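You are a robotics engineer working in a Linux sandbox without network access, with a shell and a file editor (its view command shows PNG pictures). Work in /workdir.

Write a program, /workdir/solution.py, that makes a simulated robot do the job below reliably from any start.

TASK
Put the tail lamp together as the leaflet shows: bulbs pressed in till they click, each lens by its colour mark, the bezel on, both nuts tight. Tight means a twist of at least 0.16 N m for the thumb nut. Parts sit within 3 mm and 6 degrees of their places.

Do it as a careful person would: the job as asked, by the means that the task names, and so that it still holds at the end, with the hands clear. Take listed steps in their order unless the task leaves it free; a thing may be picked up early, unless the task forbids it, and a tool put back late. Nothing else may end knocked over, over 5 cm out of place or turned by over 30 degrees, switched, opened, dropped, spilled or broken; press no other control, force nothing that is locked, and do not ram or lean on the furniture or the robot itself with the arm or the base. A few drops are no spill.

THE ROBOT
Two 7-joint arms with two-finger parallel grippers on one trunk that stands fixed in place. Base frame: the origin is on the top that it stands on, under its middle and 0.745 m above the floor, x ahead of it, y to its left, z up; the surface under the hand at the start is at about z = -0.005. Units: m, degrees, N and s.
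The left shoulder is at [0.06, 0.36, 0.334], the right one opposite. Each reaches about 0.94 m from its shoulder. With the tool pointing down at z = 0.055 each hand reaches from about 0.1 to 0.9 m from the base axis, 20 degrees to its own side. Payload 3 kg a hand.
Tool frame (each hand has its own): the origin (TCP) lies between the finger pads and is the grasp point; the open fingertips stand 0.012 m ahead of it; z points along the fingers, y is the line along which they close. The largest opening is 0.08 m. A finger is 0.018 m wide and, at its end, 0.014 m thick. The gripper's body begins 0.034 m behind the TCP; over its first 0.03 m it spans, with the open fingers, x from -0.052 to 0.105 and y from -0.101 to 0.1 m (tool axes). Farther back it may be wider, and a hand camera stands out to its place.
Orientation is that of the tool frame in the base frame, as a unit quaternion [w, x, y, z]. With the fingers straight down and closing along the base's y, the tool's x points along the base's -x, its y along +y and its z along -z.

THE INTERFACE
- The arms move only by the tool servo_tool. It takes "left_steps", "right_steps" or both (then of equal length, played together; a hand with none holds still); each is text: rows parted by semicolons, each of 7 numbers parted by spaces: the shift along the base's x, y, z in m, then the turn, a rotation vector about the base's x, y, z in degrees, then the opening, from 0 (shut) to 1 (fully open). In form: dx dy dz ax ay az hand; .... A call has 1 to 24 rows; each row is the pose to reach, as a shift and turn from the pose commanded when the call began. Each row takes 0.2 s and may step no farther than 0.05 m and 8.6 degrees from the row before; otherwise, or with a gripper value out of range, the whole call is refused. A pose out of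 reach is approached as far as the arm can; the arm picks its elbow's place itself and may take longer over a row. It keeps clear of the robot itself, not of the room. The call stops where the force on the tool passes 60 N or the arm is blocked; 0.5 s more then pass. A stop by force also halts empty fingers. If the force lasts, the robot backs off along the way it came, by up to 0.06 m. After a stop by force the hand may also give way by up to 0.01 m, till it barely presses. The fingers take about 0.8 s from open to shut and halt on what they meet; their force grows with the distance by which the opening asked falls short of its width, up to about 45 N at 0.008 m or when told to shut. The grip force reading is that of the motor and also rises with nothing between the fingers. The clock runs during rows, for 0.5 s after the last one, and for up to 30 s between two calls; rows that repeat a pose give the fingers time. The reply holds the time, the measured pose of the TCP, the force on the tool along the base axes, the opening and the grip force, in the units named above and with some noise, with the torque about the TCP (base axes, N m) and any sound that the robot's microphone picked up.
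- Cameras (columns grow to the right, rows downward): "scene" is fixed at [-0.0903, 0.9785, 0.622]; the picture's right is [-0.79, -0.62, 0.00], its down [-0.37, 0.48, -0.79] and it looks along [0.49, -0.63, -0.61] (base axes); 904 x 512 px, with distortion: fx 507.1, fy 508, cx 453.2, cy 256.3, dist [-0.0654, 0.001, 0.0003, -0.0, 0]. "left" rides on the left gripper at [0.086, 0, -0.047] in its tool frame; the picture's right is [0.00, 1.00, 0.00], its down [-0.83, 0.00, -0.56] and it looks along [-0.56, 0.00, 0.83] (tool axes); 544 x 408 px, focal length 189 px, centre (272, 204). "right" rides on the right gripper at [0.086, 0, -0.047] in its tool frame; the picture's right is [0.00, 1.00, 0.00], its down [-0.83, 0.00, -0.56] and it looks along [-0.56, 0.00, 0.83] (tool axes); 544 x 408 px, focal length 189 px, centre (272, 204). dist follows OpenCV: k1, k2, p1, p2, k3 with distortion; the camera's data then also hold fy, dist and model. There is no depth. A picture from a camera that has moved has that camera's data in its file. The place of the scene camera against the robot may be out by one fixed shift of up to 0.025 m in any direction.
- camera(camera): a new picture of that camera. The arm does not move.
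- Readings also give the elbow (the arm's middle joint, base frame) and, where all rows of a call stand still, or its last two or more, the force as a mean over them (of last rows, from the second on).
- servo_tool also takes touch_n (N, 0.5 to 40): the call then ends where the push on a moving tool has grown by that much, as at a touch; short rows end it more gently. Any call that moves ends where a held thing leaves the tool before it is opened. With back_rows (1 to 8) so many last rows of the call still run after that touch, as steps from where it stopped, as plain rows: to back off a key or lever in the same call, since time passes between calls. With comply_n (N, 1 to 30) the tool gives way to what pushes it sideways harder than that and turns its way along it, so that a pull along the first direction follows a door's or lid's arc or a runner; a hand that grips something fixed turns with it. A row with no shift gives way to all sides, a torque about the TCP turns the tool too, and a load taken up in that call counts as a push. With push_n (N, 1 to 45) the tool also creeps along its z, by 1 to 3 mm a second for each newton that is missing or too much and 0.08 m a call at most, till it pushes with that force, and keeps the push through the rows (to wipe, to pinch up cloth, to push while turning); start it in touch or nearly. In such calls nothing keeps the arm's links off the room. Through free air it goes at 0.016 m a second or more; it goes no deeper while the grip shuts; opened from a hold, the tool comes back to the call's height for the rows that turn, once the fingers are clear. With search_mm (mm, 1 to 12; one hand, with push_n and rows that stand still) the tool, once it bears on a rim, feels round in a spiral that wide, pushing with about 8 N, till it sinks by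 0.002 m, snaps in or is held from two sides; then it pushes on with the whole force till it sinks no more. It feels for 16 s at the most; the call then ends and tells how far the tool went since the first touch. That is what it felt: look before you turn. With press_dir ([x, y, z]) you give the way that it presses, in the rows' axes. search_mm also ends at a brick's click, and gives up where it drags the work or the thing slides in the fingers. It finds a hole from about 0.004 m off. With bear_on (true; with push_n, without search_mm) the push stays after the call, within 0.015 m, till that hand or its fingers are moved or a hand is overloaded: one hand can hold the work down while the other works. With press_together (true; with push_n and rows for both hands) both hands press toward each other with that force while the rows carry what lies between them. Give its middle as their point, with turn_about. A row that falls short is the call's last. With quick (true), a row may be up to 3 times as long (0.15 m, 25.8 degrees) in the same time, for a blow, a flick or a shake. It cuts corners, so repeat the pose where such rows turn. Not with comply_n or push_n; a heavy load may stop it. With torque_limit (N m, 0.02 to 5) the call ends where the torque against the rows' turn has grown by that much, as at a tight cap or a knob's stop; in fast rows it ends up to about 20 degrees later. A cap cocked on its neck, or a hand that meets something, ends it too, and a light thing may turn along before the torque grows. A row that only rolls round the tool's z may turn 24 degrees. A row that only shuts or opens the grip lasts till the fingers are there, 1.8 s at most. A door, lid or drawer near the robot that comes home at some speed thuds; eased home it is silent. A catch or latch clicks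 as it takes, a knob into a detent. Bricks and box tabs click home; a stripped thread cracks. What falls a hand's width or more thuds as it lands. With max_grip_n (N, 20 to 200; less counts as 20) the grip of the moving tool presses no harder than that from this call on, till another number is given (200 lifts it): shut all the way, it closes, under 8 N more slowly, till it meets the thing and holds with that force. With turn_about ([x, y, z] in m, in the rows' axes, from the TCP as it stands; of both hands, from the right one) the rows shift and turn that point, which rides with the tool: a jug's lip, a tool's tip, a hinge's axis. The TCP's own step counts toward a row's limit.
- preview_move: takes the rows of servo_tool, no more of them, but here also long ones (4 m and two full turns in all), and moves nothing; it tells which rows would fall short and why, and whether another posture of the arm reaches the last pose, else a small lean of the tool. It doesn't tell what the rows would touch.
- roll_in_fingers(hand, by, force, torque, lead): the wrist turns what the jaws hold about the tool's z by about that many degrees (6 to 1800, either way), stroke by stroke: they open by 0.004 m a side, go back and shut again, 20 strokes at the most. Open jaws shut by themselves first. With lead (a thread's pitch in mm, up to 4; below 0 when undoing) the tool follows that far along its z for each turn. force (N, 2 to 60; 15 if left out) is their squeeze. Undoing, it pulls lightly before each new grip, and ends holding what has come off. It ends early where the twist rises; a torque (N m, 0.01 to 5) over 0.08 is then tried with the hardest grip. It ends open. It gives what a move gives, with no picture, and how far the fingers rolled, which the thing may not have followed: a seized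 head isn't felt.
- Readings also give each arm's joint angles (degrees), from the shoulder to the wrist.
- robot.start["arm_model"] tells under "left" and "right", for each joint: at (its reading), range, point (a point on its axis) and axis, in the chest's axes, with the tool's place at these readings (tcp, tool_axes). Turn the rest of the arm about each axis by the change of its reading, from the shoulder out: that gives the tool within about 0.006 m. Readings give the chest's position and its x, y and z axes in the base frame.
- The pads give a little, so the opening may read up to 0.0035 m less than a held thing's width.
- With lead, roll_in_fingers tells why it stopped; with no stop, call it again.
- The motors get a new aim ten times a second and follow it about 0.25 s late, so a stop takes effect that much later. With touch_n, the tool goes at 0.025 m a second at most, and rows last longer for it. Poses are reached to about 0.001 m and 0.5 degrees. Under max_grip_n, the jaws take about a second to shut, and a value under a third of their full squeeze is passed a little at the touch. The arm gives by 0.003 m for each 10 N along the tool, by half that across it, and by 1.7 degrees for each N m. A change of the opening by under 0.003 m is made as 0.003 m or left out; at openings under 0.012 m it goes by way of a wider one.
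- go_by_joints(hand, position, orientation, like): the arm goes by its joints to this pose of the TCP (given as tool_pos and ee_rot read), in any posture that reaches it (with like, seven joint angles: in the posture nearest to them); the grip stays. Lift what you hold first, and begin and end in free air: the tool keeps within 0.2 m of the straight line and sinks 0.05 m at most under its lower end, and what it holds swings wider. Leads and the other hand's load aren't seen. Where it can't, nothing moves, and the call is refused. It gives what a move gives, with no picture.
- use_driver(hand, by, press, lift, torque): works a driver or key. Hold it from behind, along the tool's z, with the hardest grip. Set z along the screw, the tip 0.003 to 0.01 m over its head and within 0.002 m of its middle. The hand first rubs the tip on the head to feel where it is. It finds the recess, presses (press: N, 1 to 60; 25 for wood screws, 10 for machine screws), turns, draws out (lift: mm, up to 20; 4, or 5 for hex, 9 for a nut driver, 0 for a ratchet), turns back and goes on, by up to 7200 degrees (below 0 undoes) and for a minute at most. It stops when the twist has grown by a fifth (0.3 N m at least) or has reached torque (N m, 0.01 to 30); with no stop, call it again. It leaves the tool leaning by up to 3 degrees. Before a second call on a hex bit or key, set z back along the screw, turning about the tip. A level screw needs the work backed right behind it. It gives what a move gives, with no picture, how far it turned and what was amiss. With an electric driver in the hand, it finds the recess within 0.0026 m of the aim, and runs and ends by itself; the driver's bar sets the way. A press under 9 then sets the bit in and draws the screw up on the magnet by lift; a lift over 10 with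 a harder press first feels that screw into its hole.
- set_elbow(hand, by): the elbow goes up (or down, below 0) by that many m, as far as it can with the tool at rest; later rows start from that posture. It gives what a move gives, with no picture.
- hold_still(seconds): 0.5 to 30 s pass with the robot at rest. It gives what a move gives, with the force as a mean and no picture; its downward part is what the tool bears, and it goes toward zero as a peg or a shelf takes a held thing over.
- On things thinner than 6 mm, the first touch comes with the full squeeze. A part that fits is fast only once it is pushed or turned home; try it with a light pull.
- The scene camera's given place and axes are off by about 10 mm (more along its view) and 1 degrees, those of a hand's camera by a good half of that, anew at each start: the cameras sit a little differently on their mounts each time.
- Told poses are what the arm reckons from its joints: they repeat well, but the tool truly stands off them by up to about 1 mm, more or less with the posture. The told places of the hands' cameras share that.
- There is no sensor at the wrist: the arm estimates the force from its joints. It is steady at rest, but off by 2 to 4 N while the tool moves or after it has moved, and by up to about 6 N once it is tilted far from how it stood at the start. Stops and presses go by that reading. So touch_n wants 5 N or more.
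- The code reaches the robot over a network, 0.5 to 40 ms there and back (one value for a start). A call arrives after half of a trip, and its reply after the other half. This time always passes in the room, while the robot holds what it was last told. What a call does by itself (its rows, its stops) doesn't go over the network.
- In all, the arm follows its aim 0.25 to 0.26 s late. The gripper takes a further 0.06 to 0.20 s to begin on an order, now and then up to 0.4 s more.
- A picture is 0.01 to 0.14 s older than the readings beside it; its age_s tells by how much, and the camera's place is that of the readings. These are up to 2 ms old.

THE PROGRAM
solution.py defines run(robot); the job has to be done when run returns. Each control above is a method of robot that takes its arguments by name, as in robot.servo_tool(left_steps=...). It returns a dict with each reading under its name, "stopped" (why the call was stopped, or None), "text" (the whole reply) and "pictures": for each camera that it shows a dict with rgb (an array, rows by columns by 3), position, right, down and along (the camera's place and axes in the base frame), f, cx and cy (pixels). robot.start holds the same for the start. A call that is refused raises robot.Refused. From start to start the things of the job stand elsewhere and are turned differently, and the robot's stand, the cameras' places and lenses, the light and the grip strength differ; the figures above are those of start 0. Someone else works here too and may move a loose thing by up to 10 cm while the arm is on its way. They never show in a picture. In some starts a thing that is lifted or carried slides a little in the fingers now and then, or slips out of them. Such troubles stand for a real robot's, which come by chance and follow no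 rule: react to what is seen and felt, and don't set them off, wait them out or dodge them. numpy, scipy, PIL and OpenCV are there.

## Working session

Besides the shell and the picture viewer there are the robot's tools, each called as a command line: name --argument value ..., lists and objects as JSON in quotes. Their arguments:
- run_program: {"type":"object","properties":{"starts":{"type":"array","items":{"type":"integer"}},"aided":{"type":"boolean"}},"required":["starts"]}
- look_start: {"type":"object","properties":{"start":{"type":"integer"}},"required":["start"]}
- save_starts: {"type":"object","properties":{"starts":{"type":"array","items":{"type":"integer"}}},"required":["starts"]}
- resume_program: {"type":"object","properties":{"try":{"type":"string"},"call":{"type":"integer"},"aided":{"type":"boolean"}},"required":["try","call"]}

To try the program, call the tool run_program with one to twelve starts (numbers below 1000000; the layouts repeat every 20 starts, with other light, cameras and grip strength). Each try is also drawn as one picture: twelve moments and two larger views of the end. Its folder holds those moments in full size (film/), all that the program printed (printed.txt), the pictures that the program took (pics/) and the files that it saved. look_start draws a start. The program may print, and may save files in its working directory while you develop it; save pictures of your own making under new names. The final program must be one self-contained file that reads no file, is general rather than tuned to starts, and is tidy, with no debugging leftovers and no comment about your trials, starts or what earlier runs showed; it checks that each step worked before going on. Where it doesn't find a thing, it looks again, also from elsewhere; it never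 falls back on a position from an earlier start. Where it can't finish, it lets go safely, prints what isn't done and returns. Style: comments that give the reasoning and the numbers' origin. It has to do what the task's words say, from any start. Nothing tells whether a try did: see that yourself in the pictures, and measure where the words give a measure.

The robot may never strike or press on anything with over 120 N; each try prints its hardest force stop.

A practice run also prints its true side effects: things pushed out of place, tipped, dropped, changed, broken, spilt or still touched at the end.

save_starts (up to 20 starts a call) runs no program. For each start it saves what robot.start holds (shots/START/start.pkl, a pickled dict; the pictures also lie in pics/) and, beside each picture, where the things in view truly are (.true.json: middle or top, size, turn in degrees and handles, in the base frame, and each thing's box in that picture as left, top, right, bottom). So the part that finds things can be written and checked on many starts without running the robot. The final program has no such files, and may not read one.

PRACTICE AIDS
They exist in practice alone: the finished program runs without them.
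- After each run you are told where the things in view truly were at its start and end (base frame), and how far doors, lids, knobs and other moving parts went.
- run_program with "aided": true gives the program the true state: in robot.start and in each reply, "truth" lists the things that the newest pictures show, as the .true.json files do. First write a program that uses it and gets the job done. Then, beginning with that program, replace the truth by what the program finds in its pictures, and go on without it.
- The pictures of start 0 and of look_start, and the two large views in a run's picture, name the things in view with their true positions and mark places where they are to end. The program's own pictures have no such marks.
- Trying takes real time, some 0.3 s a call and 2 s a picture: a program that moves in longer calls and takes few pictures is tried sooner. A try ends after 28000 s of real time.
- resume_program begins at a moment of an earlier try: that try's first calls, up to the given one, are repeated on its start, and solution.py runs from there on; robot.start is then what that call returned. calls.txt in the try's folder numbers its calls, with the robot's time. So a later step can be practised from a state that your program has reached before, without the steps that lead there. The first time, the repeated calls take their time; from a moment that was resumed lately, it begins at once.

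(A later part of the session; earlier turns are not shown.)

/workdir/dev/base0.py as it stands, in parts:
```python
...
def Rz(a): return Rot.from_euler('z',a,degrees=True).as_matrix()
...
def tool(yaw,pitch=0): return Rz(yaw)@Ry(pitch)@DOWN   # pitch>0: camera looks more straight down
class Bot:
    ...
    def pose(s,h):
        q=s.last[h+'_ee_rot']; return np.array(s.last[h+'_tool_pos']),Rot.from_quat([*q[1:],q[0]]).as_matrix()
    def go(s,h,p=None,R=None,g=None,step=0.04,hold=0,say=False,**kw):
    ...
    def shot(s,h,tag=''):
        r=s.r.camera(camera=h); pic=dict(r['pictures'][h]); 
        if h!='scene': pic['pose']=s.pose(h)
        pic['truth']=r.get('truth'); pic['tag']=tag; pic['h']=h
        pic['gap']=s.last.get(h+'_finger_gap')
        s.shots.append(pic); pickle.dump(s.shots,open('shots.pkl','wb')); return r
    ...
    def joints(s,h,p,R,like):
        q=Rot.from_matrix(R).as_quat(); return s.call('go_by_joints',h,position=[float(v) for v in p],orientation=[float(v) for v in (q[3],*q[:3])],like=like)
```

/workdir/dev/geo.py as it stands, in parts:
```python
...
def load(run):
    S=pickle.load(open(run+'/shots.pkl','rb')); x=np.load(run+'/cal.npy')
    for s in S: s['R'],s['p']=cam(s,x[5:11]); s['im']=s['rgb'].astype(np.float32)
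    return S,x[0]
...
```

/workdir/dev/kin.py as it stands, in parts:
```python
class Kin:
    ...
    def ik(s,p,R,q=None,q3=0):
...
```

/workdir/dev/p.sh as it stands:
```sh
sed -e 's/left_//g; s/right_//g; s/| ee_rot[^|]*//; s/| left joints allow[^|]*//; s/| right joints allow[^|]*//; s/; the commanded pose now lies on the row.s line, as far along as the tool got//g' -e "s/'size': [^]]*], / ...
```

```bash
cd /workdir; bash dev/p.sh runs/011*/log.txt | grep -v '^-- go_by' | cut -c1-420 
```

```text
REFUSED it found no way there; nothing moved [ 7.31069506e+01  4.92575733e+01  0.00000000e+00  7.68782588e+01
  5.47423640e-03  5.38741731e+01 -7.28977744e+01]
 t: 6.7 | pos: [0.2782, 0.3387, 0.1143] | force: [0.0, 0.4, 1.5] | torque: [-0.06, 0.09, -0.1] | gap: 0.08 | force: 0.0 | joint angles: [37.9, 62.0, 51.8, 77.0, -50.4, 64.9, -46.5] | right hand out of reach, approached as far as the arm can: row 19 (row 19: the arm would meet the other arm; short by 0.011 m and 4.0 degrees) 
    [0.2753, 0.3479, 0.0209] [-0.02, 0.44, 0.04]
 t: 12.2 | pos: [0.2748, 0.3479, 0.0126] | force: [-0.6, 0.8, 1.2] | mean force: [-0.45, 0.98, 1.66] | torque: [-0.05, -0.25, 0.0] | gap: 0.063 | force: 32.5 | joint angles: [43.5, 71.9, 45.6, 70.1, -53.0, 58.7, -46.7] 
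 t: 13.3 | pos: [0.2744, 0.3473, 0.0235] | force: [-0.9, -0.4, -11.2] | torque: [-0.05, 0.05, -0.14] | gap: 0.0619 | force: 28.6 | joint angles: [43.2, 70.7, 45.9, 70.9, -52.5, 59.4, -46.6] 
    [0.2748, 0.3479, 0.0262] [-0.85, 0.74, -9.23]
    [0.2997, 0.19, 0.0257] [-0.92, 1.02, -9.77]
[{'lamp body', [0.299, 0.19, 0.022], 'yaw': -165.0, 'tilt': 1}]
 t: 20.4 | pos: [0.3007, 0.1899, 0.0143] | force: [-0.3, 1.1, -8.5] | torque: [-0.18, -0.15, -0.08] | gap: 0.0619 | force: 28.3 | joint angles: [16.0, 59.9, 52.5, 108.2, -65.3, 49.2, -90.7] | stopped in row 6 (right hand): the force on the tool changed by as much as was asked
 t: 21.3 | pos: [0.3006, 0.1907, 0.0146] | force: [0.7, 0.5, 1.9] | mean force: [0.39, 0.31, -0.05] | torque: [-0.12, 0.06, 0.06] | gap: 0.0798 | force: 0.1 | joint angles: [16.2, 59.9, 52.5, 108.1, -65.2, 49.2, -90.7] 
 t: 25.8 | pos: [0.4198, -0.3003, 0.2496] | force: [-0.8, -0.5, 1.6] | torque: [0.05, -0.13, -0.04] | gap: 0.0798 | force: 0.1 | joint angles: [8.9, -25.8, 0.5, 158.2, 0.4, 47.4, 9.2]
REFUSED it found no way there; nothing moved [0, 5, 0, 164, 155, -23, -60]
 t: 28.8 | pos: [0.1546, 0.5831, 0.2041] | force: [-0.5, 0.3, 0.2] | torque: [-0.16, -0.07, 0.03] | gap: 0.08 | force: 0.2 | joint angles: [-123.8, -98.7, 70.3, 173.7, 71.1, 100.9, -75.5] | left hand out of reach, approached as far as the arm can: row 7 (row 7: joint 2, 4 at its end (1 is at the shoulder); short by 0.034 m and 6.0 degrees) 
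 t: 29.5 | pos: [0.1556, 0.5827, 0.2032] | force: [-0.2, 0.4, 0.4] | torque: [-0.13, -0.04, -0.01] | gap: 0.08 | force: 0.1 | joint angles: [-123.6, -98.5, 70.5, 173.7, 71.3, 100.8, -75.3] | left hand out of reach, approached as far as the arm can: row 1 (row 1: joint 2, 4 at its end (1 is at the shoulder); short by 0.037 m and 0.0 degrees) 
 t: 30.3 | pos: [0.1573, 0.5814, 0.203] | force: [-0.4, 0.2, 0.7] | torque: [-0.14, -0.08, 0.0] | gap: 0.08 | force: 0.0 | joint angles: [-122.9, -98.7, 70.5, 173.9, 71.3, 100.9, -74.8] | left hand out of reach, approached as far as the arm can: row 1 (row 1: joint 2, 4 at its end (1 is at the shoulder); short by 0.035 m and 0.0 degrees) 
 t: 31.0 | pos: [0.1582, 0.5802, 0.2022] | force: [-0.6, 0.3, 1.0] | torque: [-0.13, -0.12, -0.05] | gap: 0.08 | force: 0.1 | joint angles: [-122.9, -98.4, 70.7, 173.7, 71.1, 101.1, -74.7] | left hand out of reach, approached as far as the arm can: row 1 (row 1: joint 2, 4 at its end (1 is at the shoulder); short by 0.035 m and 0.0 degrees) 
 t: 31.7 | pos: [0.1588, 0.58, 0.2019] | force: [-0.4, 0.4, 0.7] | torque: [-0.2, -0.12, 0.01] | gap: 0.08 | force: 0.0 | joint angles: [-122.7, -98.4, 70.7, 173.7, 71.1, 101.1, -74.4] | left hand out of reach, approached as far as the arm can: row 1 (row 1: joint 2, 4 at its end (1 is at the shoulder); short by 0.036 m and 0.0 degrees) 
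 t: 33.6 | pos: [0.1595, 0.5816, 0.2028] | force: [-0.8, -0.7, 0.6] | torque: [-0.02, -0.12, -0.04] | gap: 0.08 | force: 0.1 | joint angles: [-122.7, -98.4, 70.6, 173.7, 71.4, 100.6, -116.5] 
 t: 34.4 | pos: [0.1595, 0.5815, 0.2028] | force: [-1.0, -0.7, 0.5] | torque: [-0.02, -0.14, -0.04] | gap: 0.08 | force: 0.2 | joint angles: [-122.7, -98.4, 70.6, 173.7, 71.4, 100.7, -116.4] | left hand out of reach, approached as far as the arm can: row 1 (row 1: joint 2, 4 at its end (1 is at the shoulder); short by 0.037 m and 0.0 degrees) 
 t: 35.1 | pos: [0.161, 0.5804, 0.2026] | force: [-0.7, -0.4, 0.1] | torque: [-0.09, -0.08, 0.02] | gap: 0.08 | force: 0.1 | joint angles: [-122.2, -98.5, 70.6, 173.8, 71.4, 100.7, -116.0] | left hand out of reach, approached as far as the arm can: row 1 (row 1: joint 2, 4 at its end (1 is at the shoulder); short by 0.038 m and 0.0 degrees) 
left hand would fall short: row 1 (row 1: joint 2, 4 at its end (1 is at the shoulder); short by 0.483 m and 0.0 degrees; another posture of the arm reaches the last pose)
left hand would fall short: row 1 (row 1: joint 2, 4 at its end (1 is at the shoulder); short by 0.51 m and 0.0 degrees; another posture of the arm reaches the last pose)
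```

View /workdir/runs/011_start1/film.png

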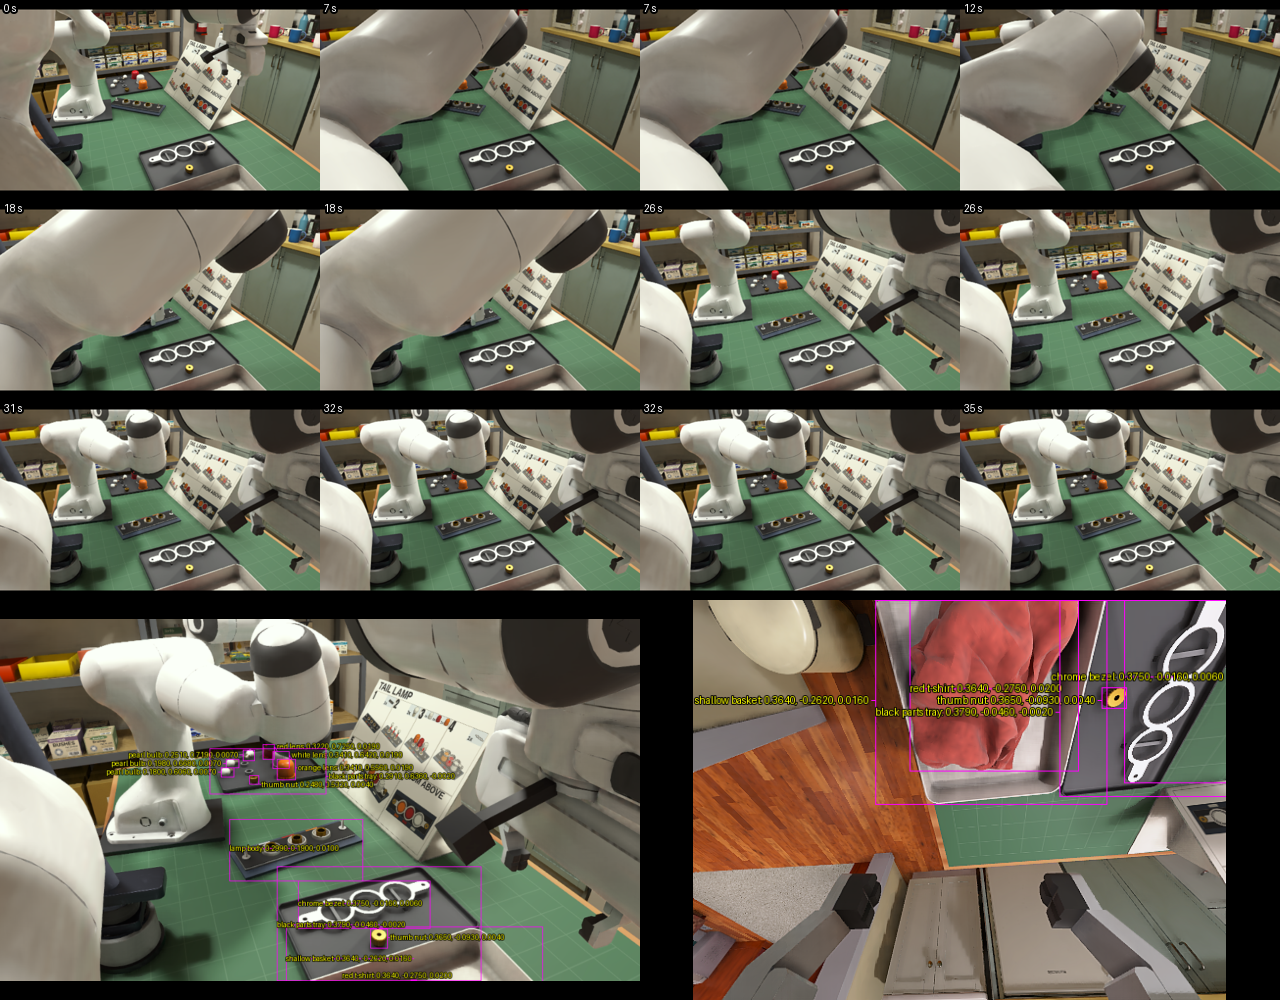

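```bash
cd /workdir; cat > dev/ex7.py <<'E'
import sys,time
def run(robot):
    sys.stdout=open('log.txt','w',buffering=1)
    b=Bot(robot); L='left'; H='right'; K={h:Kin(robot.start,h) for h in (L,H)}
    U=np.array([0,0,1.]); az=0
    def P(r,z): return np.array([.06,.36,z])+Rz(az)@[r,0,0]
    def J(h,p,R,q=None):
        if q is None: q,e=K[h].ik(np.array(p),R)
        try: b.joints(h,p,R,[float(v) for v in np.round(q,1)]); return True
        except robot.Refused as e: print('REFUSED',e,p,q)
    b.go(H,[.4,-.3,.33]); J(L,P(.36,.2),tool(0))
    t=time.time()
    for z in (.012,.09):
      for r in (.14,.16,.18,.2,.22,.25):
        o=''
        for y in range(-180,180,30):
            p0,R0=b.pose(L); w=Rot.from_matrix(tool(az+y)@R0.T).as_rotvec(degrees=True)
            tx=robot.preview_move(left_steps=' '.join('%.4f'%v for v in [*(P(r,z)-p0),*w,1]))['text']
            o+='a' if 'another posture of the arm reaches' in tx else ('l' if 'lean' in tx else '-' if 'fall short' in tx else 'Y')
        print(z,r,o,round(time.time()-t),tx[-150:] if r<.17 else '')
    for r,y,z,q5 in ((.25,0,.09,130),(.22,0,.09,130),(.22,-90,.09,130),(.2,-90,.09,140),(.19,0,.09,140),(.19,180,.09,140),(.19,180,.13,140),(.16,180,.07,150),(.16,0,.07,150)):
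        q7=(y-q5+209)%360-209
        if J(L,P(r,z),tool(az+y),[0,8,0,160,q5,-10,q7]):
            b.go(L,P(r,.015),say=True); b.shot('scene'); b.go(L,P(r,z),say=True)
        J(L,P(.34,.13),tool(0))
E
cat dev/base0.py dev/kin.py dev/ex7.py > solution.py
```

```text
(no output)
```

run_program --starts '[5]' --aided true

```text
start 5: the program ran to its end; ended at 79 s after 182 calls; force stops 0; side effects: none; picture: runs/012_start5/film.png
truly, at the start (base frame, m): lamp body middle [0.328, 0.159, 0.014], turned -135.0 degrees; orange lens middle [0.461, 0.455, 0.023], turned -96.0 degrees; red lens middle [0.477, 0.624, 0.023], turned -96.0 degrees; white lens middle [0.479, 0.538, 0.023], turned -96.0 degrees; chrome bezel middle [0.343, -0.086, 0.01], turned -2.0 degrees; pearl bulb middle [0.399, 0.661, 0.01], turned 160.0 degrees; pearl bulb middle [0.366, 0.555, 0.01], turned -10.0 degrees; pearl bulb middle [0.371, 0.514, 0.02], turned -96.0 degrees; thumb nut middle [0.365, 0.451, 0.008], turned -96.0 degrees; thumb nut middle [0.321, -0.16, 0.008], turned -92.0 degrees; tail lamp leaflet middle [0.637, 0.154, 0.128], turned -94.0 degrees; black parts tray middle [0.429, 0.543, 0.002], turned -96.0 degrees; black parts tray middle [0.342, -0.116, 0.002], turned -92.0 degrees
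truly, at the end (base frame, m): lamp body middle [0.328, 0.159, 0.014], turned -135.0 degrees; orange lens middle [0.461, 0.455, 0.023], turned -96.0 degrees; red lens middle [0.477, 0.624, 0.023], turned -96.0 degrees; white lens middle [0.479, 0.538, 0.023], turned -96.0 degrees; chrome bezel middle [0.343, -0.086, 0.01], turned -2.0 degrees; pearl bulb middle [0.399, 0.661, 0.01], turned 160.0 degrees; pearl bulb middle [0.366, 0.555, 0.01], turned -10.0 degrees; pearl bulb middle [0.371, 0.514, 0.02], turned -96.0 degrees; thumb nut middle [0.365, 0.451, 0.008], turned -96.0 degrees; thumb nut middle [0.321, -0.16, 0.008], turned -92.0 degrees; black parts tray middle [0.429, 0.543, 0.002], turned -96.0 degrees; tail lamp leaflet middle [0.637, 0.154, 0.128], turned -94.0 degrees; red t-shirt middle [0.31, -0.363, 0.024], its own corners (two of the hem, then the upper outer ends) [[0.331, -0.376, 0.001], [0.303, -0.359, 0.052], [0.211, -0.352, 0.0], [0.406, -0.369, 0.0]], the middle of its top edge [0.227, -0.268, 0.003], 23% lying open; shallow basket middle [0.313, -0.35, 0.02], turned -6.0 degrees; black parts tray middle [0.342, -0.116, 0.002], turned -92.0 degrees
```

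```bash
cd /workdir; bash dev/p.sh runs/012*/log.txt | grep -v '^-- go_by' | sed 's/| force: \[.*| joint/| joint/' | cut -c1-320 
```

```text
 t: 4.9 | pos: [0.4198, 0.36, 0.1997] | joint angles: [-0.1, -19.8, 0.1, 161.9, 0.0, 37.9, 0.0]
0.012 0.14 ------------ 4 6 m and 83.0 degrees; no clear posture reaches the last pose from here; it does with the tool turned by [-4.0, 14.0, 0.0] degrees about the base axes)
0.012 0.16 aa---------a 6 ld fall short: row 1 (row 1: the arm would meet the robot's body; short by 0.135 m and 74.0 degrees; another posture of the arm reaches the last pose)
0.012 0.18 aa---------a 8 
0.012 0.2 aaY-YY-YY-YY 9 
0.012 0.22 aYYYYYYYYYYY 11 
0.012 0.25 aYYYYYYYYYYY 13 
0.09 0.14 ------------ 15 1 m and 86.0 degrees; no clear posture reaches the last pose from here; it does with the tool turned by [-4.0, 14.0, 0.0] degrees about the base axes)
0.09 0.16 ------------ 16 2 m and 79.0 degrees; no clear posture reaches the last pose from here; it does with the tool turned by [-13.0, 7.0, 0.0] degrees about the base axes)
0.09 0.18 ------------ 18 
0.09 0.2 aaa-aa-aa-aa 20 
0.09 0.22 aaaaaaaaaaaa 23 
0.09 0.25 aaaaaaaaaaaa 25 
 t: 13.0 | pos: [0.3102, 0.3601, 0.0902] | joint angles: [-31.5, 11.1, 38.0, 152.4, 159.2, -20.1, -154.3]
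 t: 14.0 | pos: [0.3095, 0.3594, 0.0138] | joint angles: [0.1, 22.3, 13.0, 153.7, 134.8, -6.5, -122.8] 
 t: 15.0 | pos: [0.3096, 0.3603, 0.0912] | joint angles: [-44.2, 12.9, 53.2, 153.8, 149.6, -21.0, -143.0] 
 t: 19.4 | pos: [0.4002, 0.3599, 0.1297] | joint angles: [0.3, -9.6, -0.4, 167.0, 0.1, 22.7, -0.1]
 t: 23.9 | pos: [0.2799, 0.3598, 0.0903] | joint angles: [-42.6, 8.0, 49.5, 158.0, 159.7, -17.6, -154.0]
 t: 25.0 | pos: [0.2808, 0.36, 0.0146] | joint angles: [12.2, 19.6, 3.5, 159.2, 135.3, -1.4, -119.9] 
 t: 26.5 | pos: [0.2788, 0.361, 0.0897] | joint angles: [-53.6, 10.1, 63.8, 159.5, 149.4, -18.4, -141.1] 
 t: 30.7 | pos: [0.4003, 0.36, 0.1299] | joint angles: [-0.2, -9.7, 0.2, 167.1, 0.5, 22.6, -0.7]
 t: 35.2 | pos: [0.2798, 0.3598, 0.0901] | joint angles: [-33.9, 7.1, 39.5, 157.6, 164.2, -17.3, 110.7]
 t: 36.3 | pos: [0.2806, 0.3601, 0.0155] | joint angles: [3.8, 20.9, 4.3, 155.0, 158.0, -4.2, 119.8] 
 t: 37.7 | pos: [0.2794, 0.3599, 0.0895] | joint angles: [-33.5, 7.4, 38.6, 157.4, 164.9, -17.4, 109.4] 
REFUSED it found no way there; nothing moved [0.4  0.36 0.13] [ 1.75875064e-02 -9.75478660e+00  0.00000000e+00  1.67057246e+02
  1.09696803e-02  2.26967262e+01  6.79488639e-03]
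REFUSED it found no way there; nothing moved [0.26 0.36 0.09] [0, 8, 0, 160, 140, -10, 130]
 t: 42.3 | pos: [0.3995, 0.3602, 0.1302] | joint angles: [-1.4, -9.9, 1.6, 167.2, 0.7, 22.5, -0.6]
REFUSED it found no way there; nothing moved [0.25 0.36 0.09] [0, 8, 0, 160, 140, -10, -140]
 t: 43.1 | pos: [0.3996, 0.3602, 0.1301] | joint angles: [-1.4, -9.9, 1.6, 167.2, 0.8, 22.5, -0.5]
 t: 47.6 | pos: [0.2499, 0.3599, 0.09] | joint angles: [-54.3, 4.7, 60.4, 162.7, 164.7, -15.6, 20.9]
 t: 49.3 | pos: [0.2501, 0.36, 0.0149] | joint angles: [23.3, 18.2, -4.9, 163.8, 138.5, 2.5, 60.1] 
 t: 51.3 | pos: [0.2493, 0.361, 0.0905] | joint angles: [-61.4, 5.4, 69.1, 163.2, 160.5, -15.8, 26.3] 
 t: 55.9 | pos: [0.4003, 0.3596, 0.1301] | joint angles: [-0.9, -9.8, 1.1, 167.0, 0.2, 22.7, 0.0]
 t: 60.4 | pos: [0.25, 0.3597, 0.1304] | joint angles: [51.7, -9.3, -45.3, 163.2, 164.1, -24.1, 21.3]
 t: 61.5 | pos: [0.2496, 0.36, 0.1112] | joint angles: [70.3, -5.8, -64.6, 163.2, 164.9, -19.9, 20.1] | left hand out of reach, approached as far as the arm can: row 1 (row 1: the arm would meet the robot's body; short by 0.019 m and 0.0 degrees) 
 t: 62.3 | pos: [0.2507, 0.3601, 0.1298] | joint angles: [61.6, -11.5, -53.2, 163.8, 158.1, -24.7, 29.0] 
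 t: 66.7 | pos: [0.3998, 0.3595, 0.1302] | joint angles: [2.0, -9.9, -2.2, 167.1, -0.5, 22.8, 0.2]
 t: 71.2 | pos: [0.2196, 0.3597, 0.0696] | joint angles: [-24.8, 4.4, 32.6, 167.6, 164.3, -8.9, 23.3]
 t: 72.4 | pos: [0.2202, 0.3605, 0.0145] | joint angles: [20.4, 17.7, -5.7, 165.8, 154.1, 4.0, 40.8] 
 t: 74.0 | pos: [0.2201, 0.3596, 0.071] | joint angles: [-32.6, 4.4, 42.2, 167.9, 160.8, -9.2, 28.5] 
 t: 78.4 | pos: [0.3998, 0.3598, 0.1304] | joint angles: [-1.5, -9.8, 1.7, 167.0, 1.0, 22.9, -0.6]
REFUSED it found no way there; nothing moved [0.22 0.36 0.07] [0, 8, 0, 160, 150, -10, -150]
 t: 79.2 | pos: [0.3998, 0.3598, 0.1303] | joint angles: [-1.5, -9.8, 1.7, 167.0, 1.0, 22.9, -0.6]
```

```bash
cd /workdir; mkdir -p src; cat > src/a_head.py <<'E'
"""Assemble the tail lamp: bulbs, lenses, bezel, thumb nuts, in the leaflet's order.

Everything is located with the hand cameras, which are calibrated first. The left
hand fits the parts; the right one holds a part that lay on its side while the left
takes it anew from the top. Lengths are in m, angles in degrees, in the base frame.
"""
import itertools

import cv2
import numpy as np
from scipy import ndimage
from scipy.optimize import least_squares
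from scipy.spatial.transform import Rotation

X, Y, UP = np.eye(3)


class Setback(Exception):
    """A step did not work out; its caller may try again."""


# ---------------------------------------------------------------- geometry

def turn(axis, degrees):
    return Rotation.from_rotvec(np.multiply(axis, degrees), degrees=True).as_matrix()


def unit(v):
    return v / np.maximum(np.linalg.norm(v, axis=-1, keepdims=True), 1e-12)


def heading(v):
    return np.degrees(np.arctan2(v[1], v[0]))


def wrap(degrees):
    return (degrees + 180) % 360 - 180


def angle_between(a, b):
    return np.degrees(np.arccos(np.clip(unit(a) @ unit(b), -1, 1)))


def flat_distance(a, b):
    return np.linalg.norm(np.asarray(a)[..., :2] - np.asarray(b)[..., :2], axis=-1)


class Pose:
    """A frame: origin p and axes R (columns). Calling it maps local points out."""

    def __init__(self, p=(0, 0, 0), R=np.eye(3)):
        self.p, self.R = np.array(p, float), np.array(R, float)

    def __call__(self, points):
        return np.asarray(points) @ self.R.T + self.p

    def __mul__(self, other):
        return Pose(self(other.p), self.R @ other.R)

    def inverse(self):
        return Pose(-self.p @ self.R, self.R.T)

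    def local(self, points):
        return (np.asarray(points) - self.p) @ self.R

    def shifted(self, by):
        return Pose(self.p + by, self.R)

    def at_height(self, z):
        return Pose([*self.p[:2], z], self.R)

    def moved(self, twist):
        """Shifted by twist[:3] and turned about its origin by twist[3:] (degrees)."""
        return Pose(self.p + twist[:3], turn(twist[3:], 1) @ self.R)

    def twist_to(self, other):
        return np.r_[other.p - self.p, Rotation.from_matrix(other.R @ self.R.T).as_rotvec(degrees=True)]

    @property
    def axis(self):
        return self.R[:, 2]


def pointing_down(p, yaw, pitch=0):
    """A tool pose whose camera faces along the heading yaw; pitch tips its view downward."""
    return Pose(p, turn(UP, yaw) @ turn(Y, 180 + pitch))


def circle(radius, z, x=0.0, count=48):
    a = np.arange(count) * 2 * np.pi / count
    return np.c_[x + radius * np.cos(a), radius * np.sin(a), np.full(count, z)]


def circle_edge(radius, z, x=0.0, count=32):
    """An edge is an array of rows: a point on it and its direction there."""
    points = circle(radius, z, x, count)
    return np.c_[points, unit(np.roll(points, -1, 0) - np.roll(points, 1, 0))]


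def line_edge(a, b, count):
    a, b = np.array(a, float), np.array(b, float)
    share = (np.arange(count)[:, None] + 1) / (count + 1)
    return np.c_[a + share * (b - a), np.tile(unit(b - a), (count, 1))]


def rectangle(half_x, half_y, centre=(0, 0, 0)):
    return np.array([[1, 1, 0], [-1, 1, 0], [-1, -1, 0], [1, -1, 0]]) * [half_x, half_y, 0] + centre


def polygon_edge(corners, spacing):
    return np.vstack([line_edge(a, b, max(2, int(np.linalg.norm(b - a) / spacing)))
                      for a, b in zip(corners, np.roll(corners, -1, 0))])

E
cat > src/c_view.py <<'E'

# ---------------------------------------------------------------- pictures

def sample(image, uv):
    """Interpolated pixel values at uv (any shape that ends in 2)."""
    flat = np.clip(uv.reshape(-1, 2), -1000, 2000).astype(np.float32)
    count = len(flat)
    flat = np.resize(flat, (count // 1024 + 1, 1024, 2))
    values = cv2.remap(image, flat, None, cv2.INTER_LINEAR, borderMode=cv2.BORDER_REPLICATE)
    return values.reshape(-1, *image.shape[2:])[:count].reshape(uv.shape[:-1] + image.shape[2:])


class View:
    """A hand camera's picture with the camera's and the tool's pose."""

    def __init__(self, picture, tool, gap, correction):
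        self.rgb = cv2.GaussianBlur(np.float32(picture["rgb"]), (0, 0), 0.7)
        self.told = Pose(picture["position"], np.c_[picture["right"], picture["down"], picture["along"]])
        self.focal = picture["f"]
        # The told centre counts from the picture's corner, indices from a pixel's middle.
        self.centre = np.array([picture["cx"], picture["cy"]]) - 0.5
        self.tool, self.gap = tool, gap
        self.correct(correction)

    def correct(self, correction):
        """Place the camera, and mask the picture's border and the hand itself."""
        self.camera = self.told * correction
        self.clear = np.zeros(self.rgb.shape[:2], np.uint8)
        self.clear[3:-3, 3:-3] = 1
        self.hide([self.tool((finger + Y * self.gap / 2) * [1, side, 1]) for side in (-1, 1) for finger in FINGER])
        self.clear[int(self.project(self.tool(PALM_EDGE))[1]):] = 0

    def hide(self, convex_pieces):
        for points in convex_pieces:
            cv2.fillConvexPoly(self.clear, cv2.convexHull(np.int32(self.project(points).round())), 0)

    def project(self, points):
        local = self.camera.local(points)
        return local[..., :2] / np.maximum(local[..., 2:], 0.005) * self.focal + self.centre

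    def shows(self, uv):
        return sample(self.clear, uv) > 0

    def on_level(self, uv, z):
        """Where the rays through these pixels meet the height z."""
        rays = np.c_[(uv - self.centre) / self.focal, np.ones(len(uv))] @ self.camera.R.T
        return self.camera.p + rays * ((z - self.camera.p[2]) / np.minimum(rays[:, 2:], -1e-3))

    def trace(self, pose, edge):
        """The rows of an edge that are in sight, with their pixels and their normals in the picture."""
        uv = self.project(pose(edge[:, :3]))
        along = unit(self.project(pose(edge[:, :3] + 1e-4 * edge[:, 3:])) - uv)
        seen = self.shows(uv)
        return edge[seen], uv[seen], along[seen, ::-1] * [1, -1]


def find_edges(image, uv, normals, reach):
    """For each pixel: how far along its normal the nearest clear step in colour lies, and its contrast."""
    steps = np.arange(-reach - 1, reach + 1.1, 0.5)
    lines = uv[:, None] + steps[:, None] * normals[:, None]
    along = normals[:, None, ::-1] * [1, -1]
    colours = sample(image, np.stack([lines - along, lines, lines + along])).mean(0)
    change = colours[:, 2:] - colours[:, :-2]
    # A change of hue counts threefold: shadows hardly make one.
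    grey = change.mean(2, keepdims=True)
    slope = np.linalg.norm(grey + 3 * (change - grey), axis=2)
    before, middle, after = slope[:, :-2], slope[:, 1:-1], slope[:, 2:]
    peaks = middle * ((middle >= before) & (middle > after))
    best = np.arange(len(uv)), np.argmax(peaks * np.exp(-(steps[2:-2] / reach) ** 2), 1)
    bend = np.maximum(2 * middle[best] - before[best] - after[best], 1e-6)
    offsets = steps[2:-2][best[1]] + np.clip(0.25 * (after[best] - before[best]) / bend, -0.25, 0.25)
    return offsets, peaks[best] / (colours.mean((1, 2)) + 40)

E
cat > src/b_parts.py <<'E'

# ---------------------------------------------------------------- the hand's shape (tool frame)

# A finger's tip and its slanting shank, generously, with y counted from the pad's face.
FINGER = [np.array([[x, y, z] for x in (-0.011, 0.011) for y, z in outline]) for outline in (
    [(-0.0015, 0.014), (0.016, 0.014), (-0.0015, -0.009), (0.016, -0.009)],
    [(0.006, -0.005), (0.017, -0.004), (0.013, -0.036), (0.029, -0.026), (0.029, -0.036)])]
PALM_EDGE = np.array([0.03, 0, -0.032])

E
cat > dev/padfit.py <<'E'
import sys,pickle; sys.path.insert(0,'dev')
for f in ('a_head','b_parts','c_view'): exec(open(f'src/{f}.py').read())
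np.set_printoptions(suppress=True,precision=2,linewidth=200)
D=[]
for run in ('004_start5','004_start4','004_start19'):
    S=pickle.load(open(f'runs/{run}/shots.pkl','rb')); x=np.load(f'runs/{run}/cal.npy')
    corr=Pose().moved(np.r_[x[5:8],np.degrees(x[8:11])])
    V=[View(s,Pose(*s['pose']),.08,corr) for s in S]
    M=[v.tool.inverse()*v.camera for v in V]; m=M[0].moved(np.mean([M[0].twist_to(a) for a in M],0))
    v=V[0]; mask=v.clear; v.rgb=np.mean([a.rgb for a in V],0); v.camera=m; v.clear=np.ones_like(mask); v.mask=mask; D.append(v)
def model(g):
    hw,tip,top,t,yi=g/1e3; E=[]
    for s in(-1,1):
        y0=.04
        for a,b,n in (((hw,y0+.001,tip),(hw,y0+t,tip),8),((hw,y0+t,tip-.004),(hw,y0+t,top+.001),8),((hw-.001,y0+t,top),(-hw+.001,y0+t,top),8),((-hw,y0+t,top),(-hw,y0+.001,top),8),((-hw,y0+yi,top+.001),(-hw,y0+yi,top+.006),8)):
            E.append(line_edge(np.multiply(a,[1,s,1]),np.multiply(b,[1,s,1]),n))
    return np.vstack(E)
x=np.r_[8.75,11,-6,8.5,0,np.zeros(9)]
for reach in (6,4,3,2,2):
    obs=[]
    for i,v in enumerate(D):
        e,uv,n=v.trace(Pose(x[5+3*i:8+3*i]/1e3),model(x[:5])); o,c=find_edges(v.rgb,uv,n,reach); obs.append((uv+n*o[:,None],n))
    def res(x): return np.concatenate([((v.project(model(x[:5])[:,:3]+x[5+3*i:8+3*i]/1e3)-obs[i][0])*obs[i][1]).sum(1) for i,v in enumerate(D)]+[x[5:]*1])
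    x=least_squares(res,x,loss='soft_l1',f_scale=.3).x; print(x,np.median(abs(res(x))))
print(res(x)[:240].reshape(3,10,8).mean(2))
ims=[]
for i,v in enumerate(D):
    im=cv2.resize((v.rgb*(0.75+.25*v.mask[...,None])*1.5).clip(0,255).astype(np.uint8),None,fx=3,fy=3,interpolation=cv2.INTER_CUBIC)
    for u in v.project(model(x[:5])[:,:3]+x[5+3*i:8+3*i]/1e3): cv2.circle(im,np.int32((u+.5)*3),1,(255,0,0),-1)
    ims.append(im[740:,:900])
cv2.imwrite('dev/m.png',np.vstack(ims[:2])[...,::-1])
E
python3 dev/padfit.py
```

```text
[ 9.42  8.95 -5.04  8.83  0.43 -0.38  0.17  0.48  0.84  0.05 -0.96  0.02  0.08  0.03] 0.15121484399163843
[ 9.45  8.94 -5.03  8.84  0.44 -0.38  0.17  0.46  0.83  0.05 -0.98  0.02  0.08  0.04] 0.13545481831827
[ 9.45  8.93 -5.03  8.84  0.44 -0.37  0.17  0.46  0.82  0.05 -0.98  0.01  0.07  0.04] 0.1313621624298742
[ 9.45  8.93 -5.03  8.84  0.44 -0.37  0.17  0.46  0.83  0.05 -0.98  0.01  0.08  0.04] 0.13639204266314725
[ 9.44  8.93 -5.03  8.84  0.44 -0.38  0.17  0.46  0.83  0.05 -0.98  0.02  0.07  0.04] 0.1359311755560316
[[-0.19  0.01 -0.1  -0.06 -0.14  0.12 -0.05  0.14  0.    0.14]
 [ 0.85  0.16 -0.11 -0.06  0.17  0.04  0.08 -0.3  -0.37 -0.37]
 [-0.26 -0.08  0.13  0.09 -0.02 -0.13  0.03  0.06  0.32  0.15]]
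```

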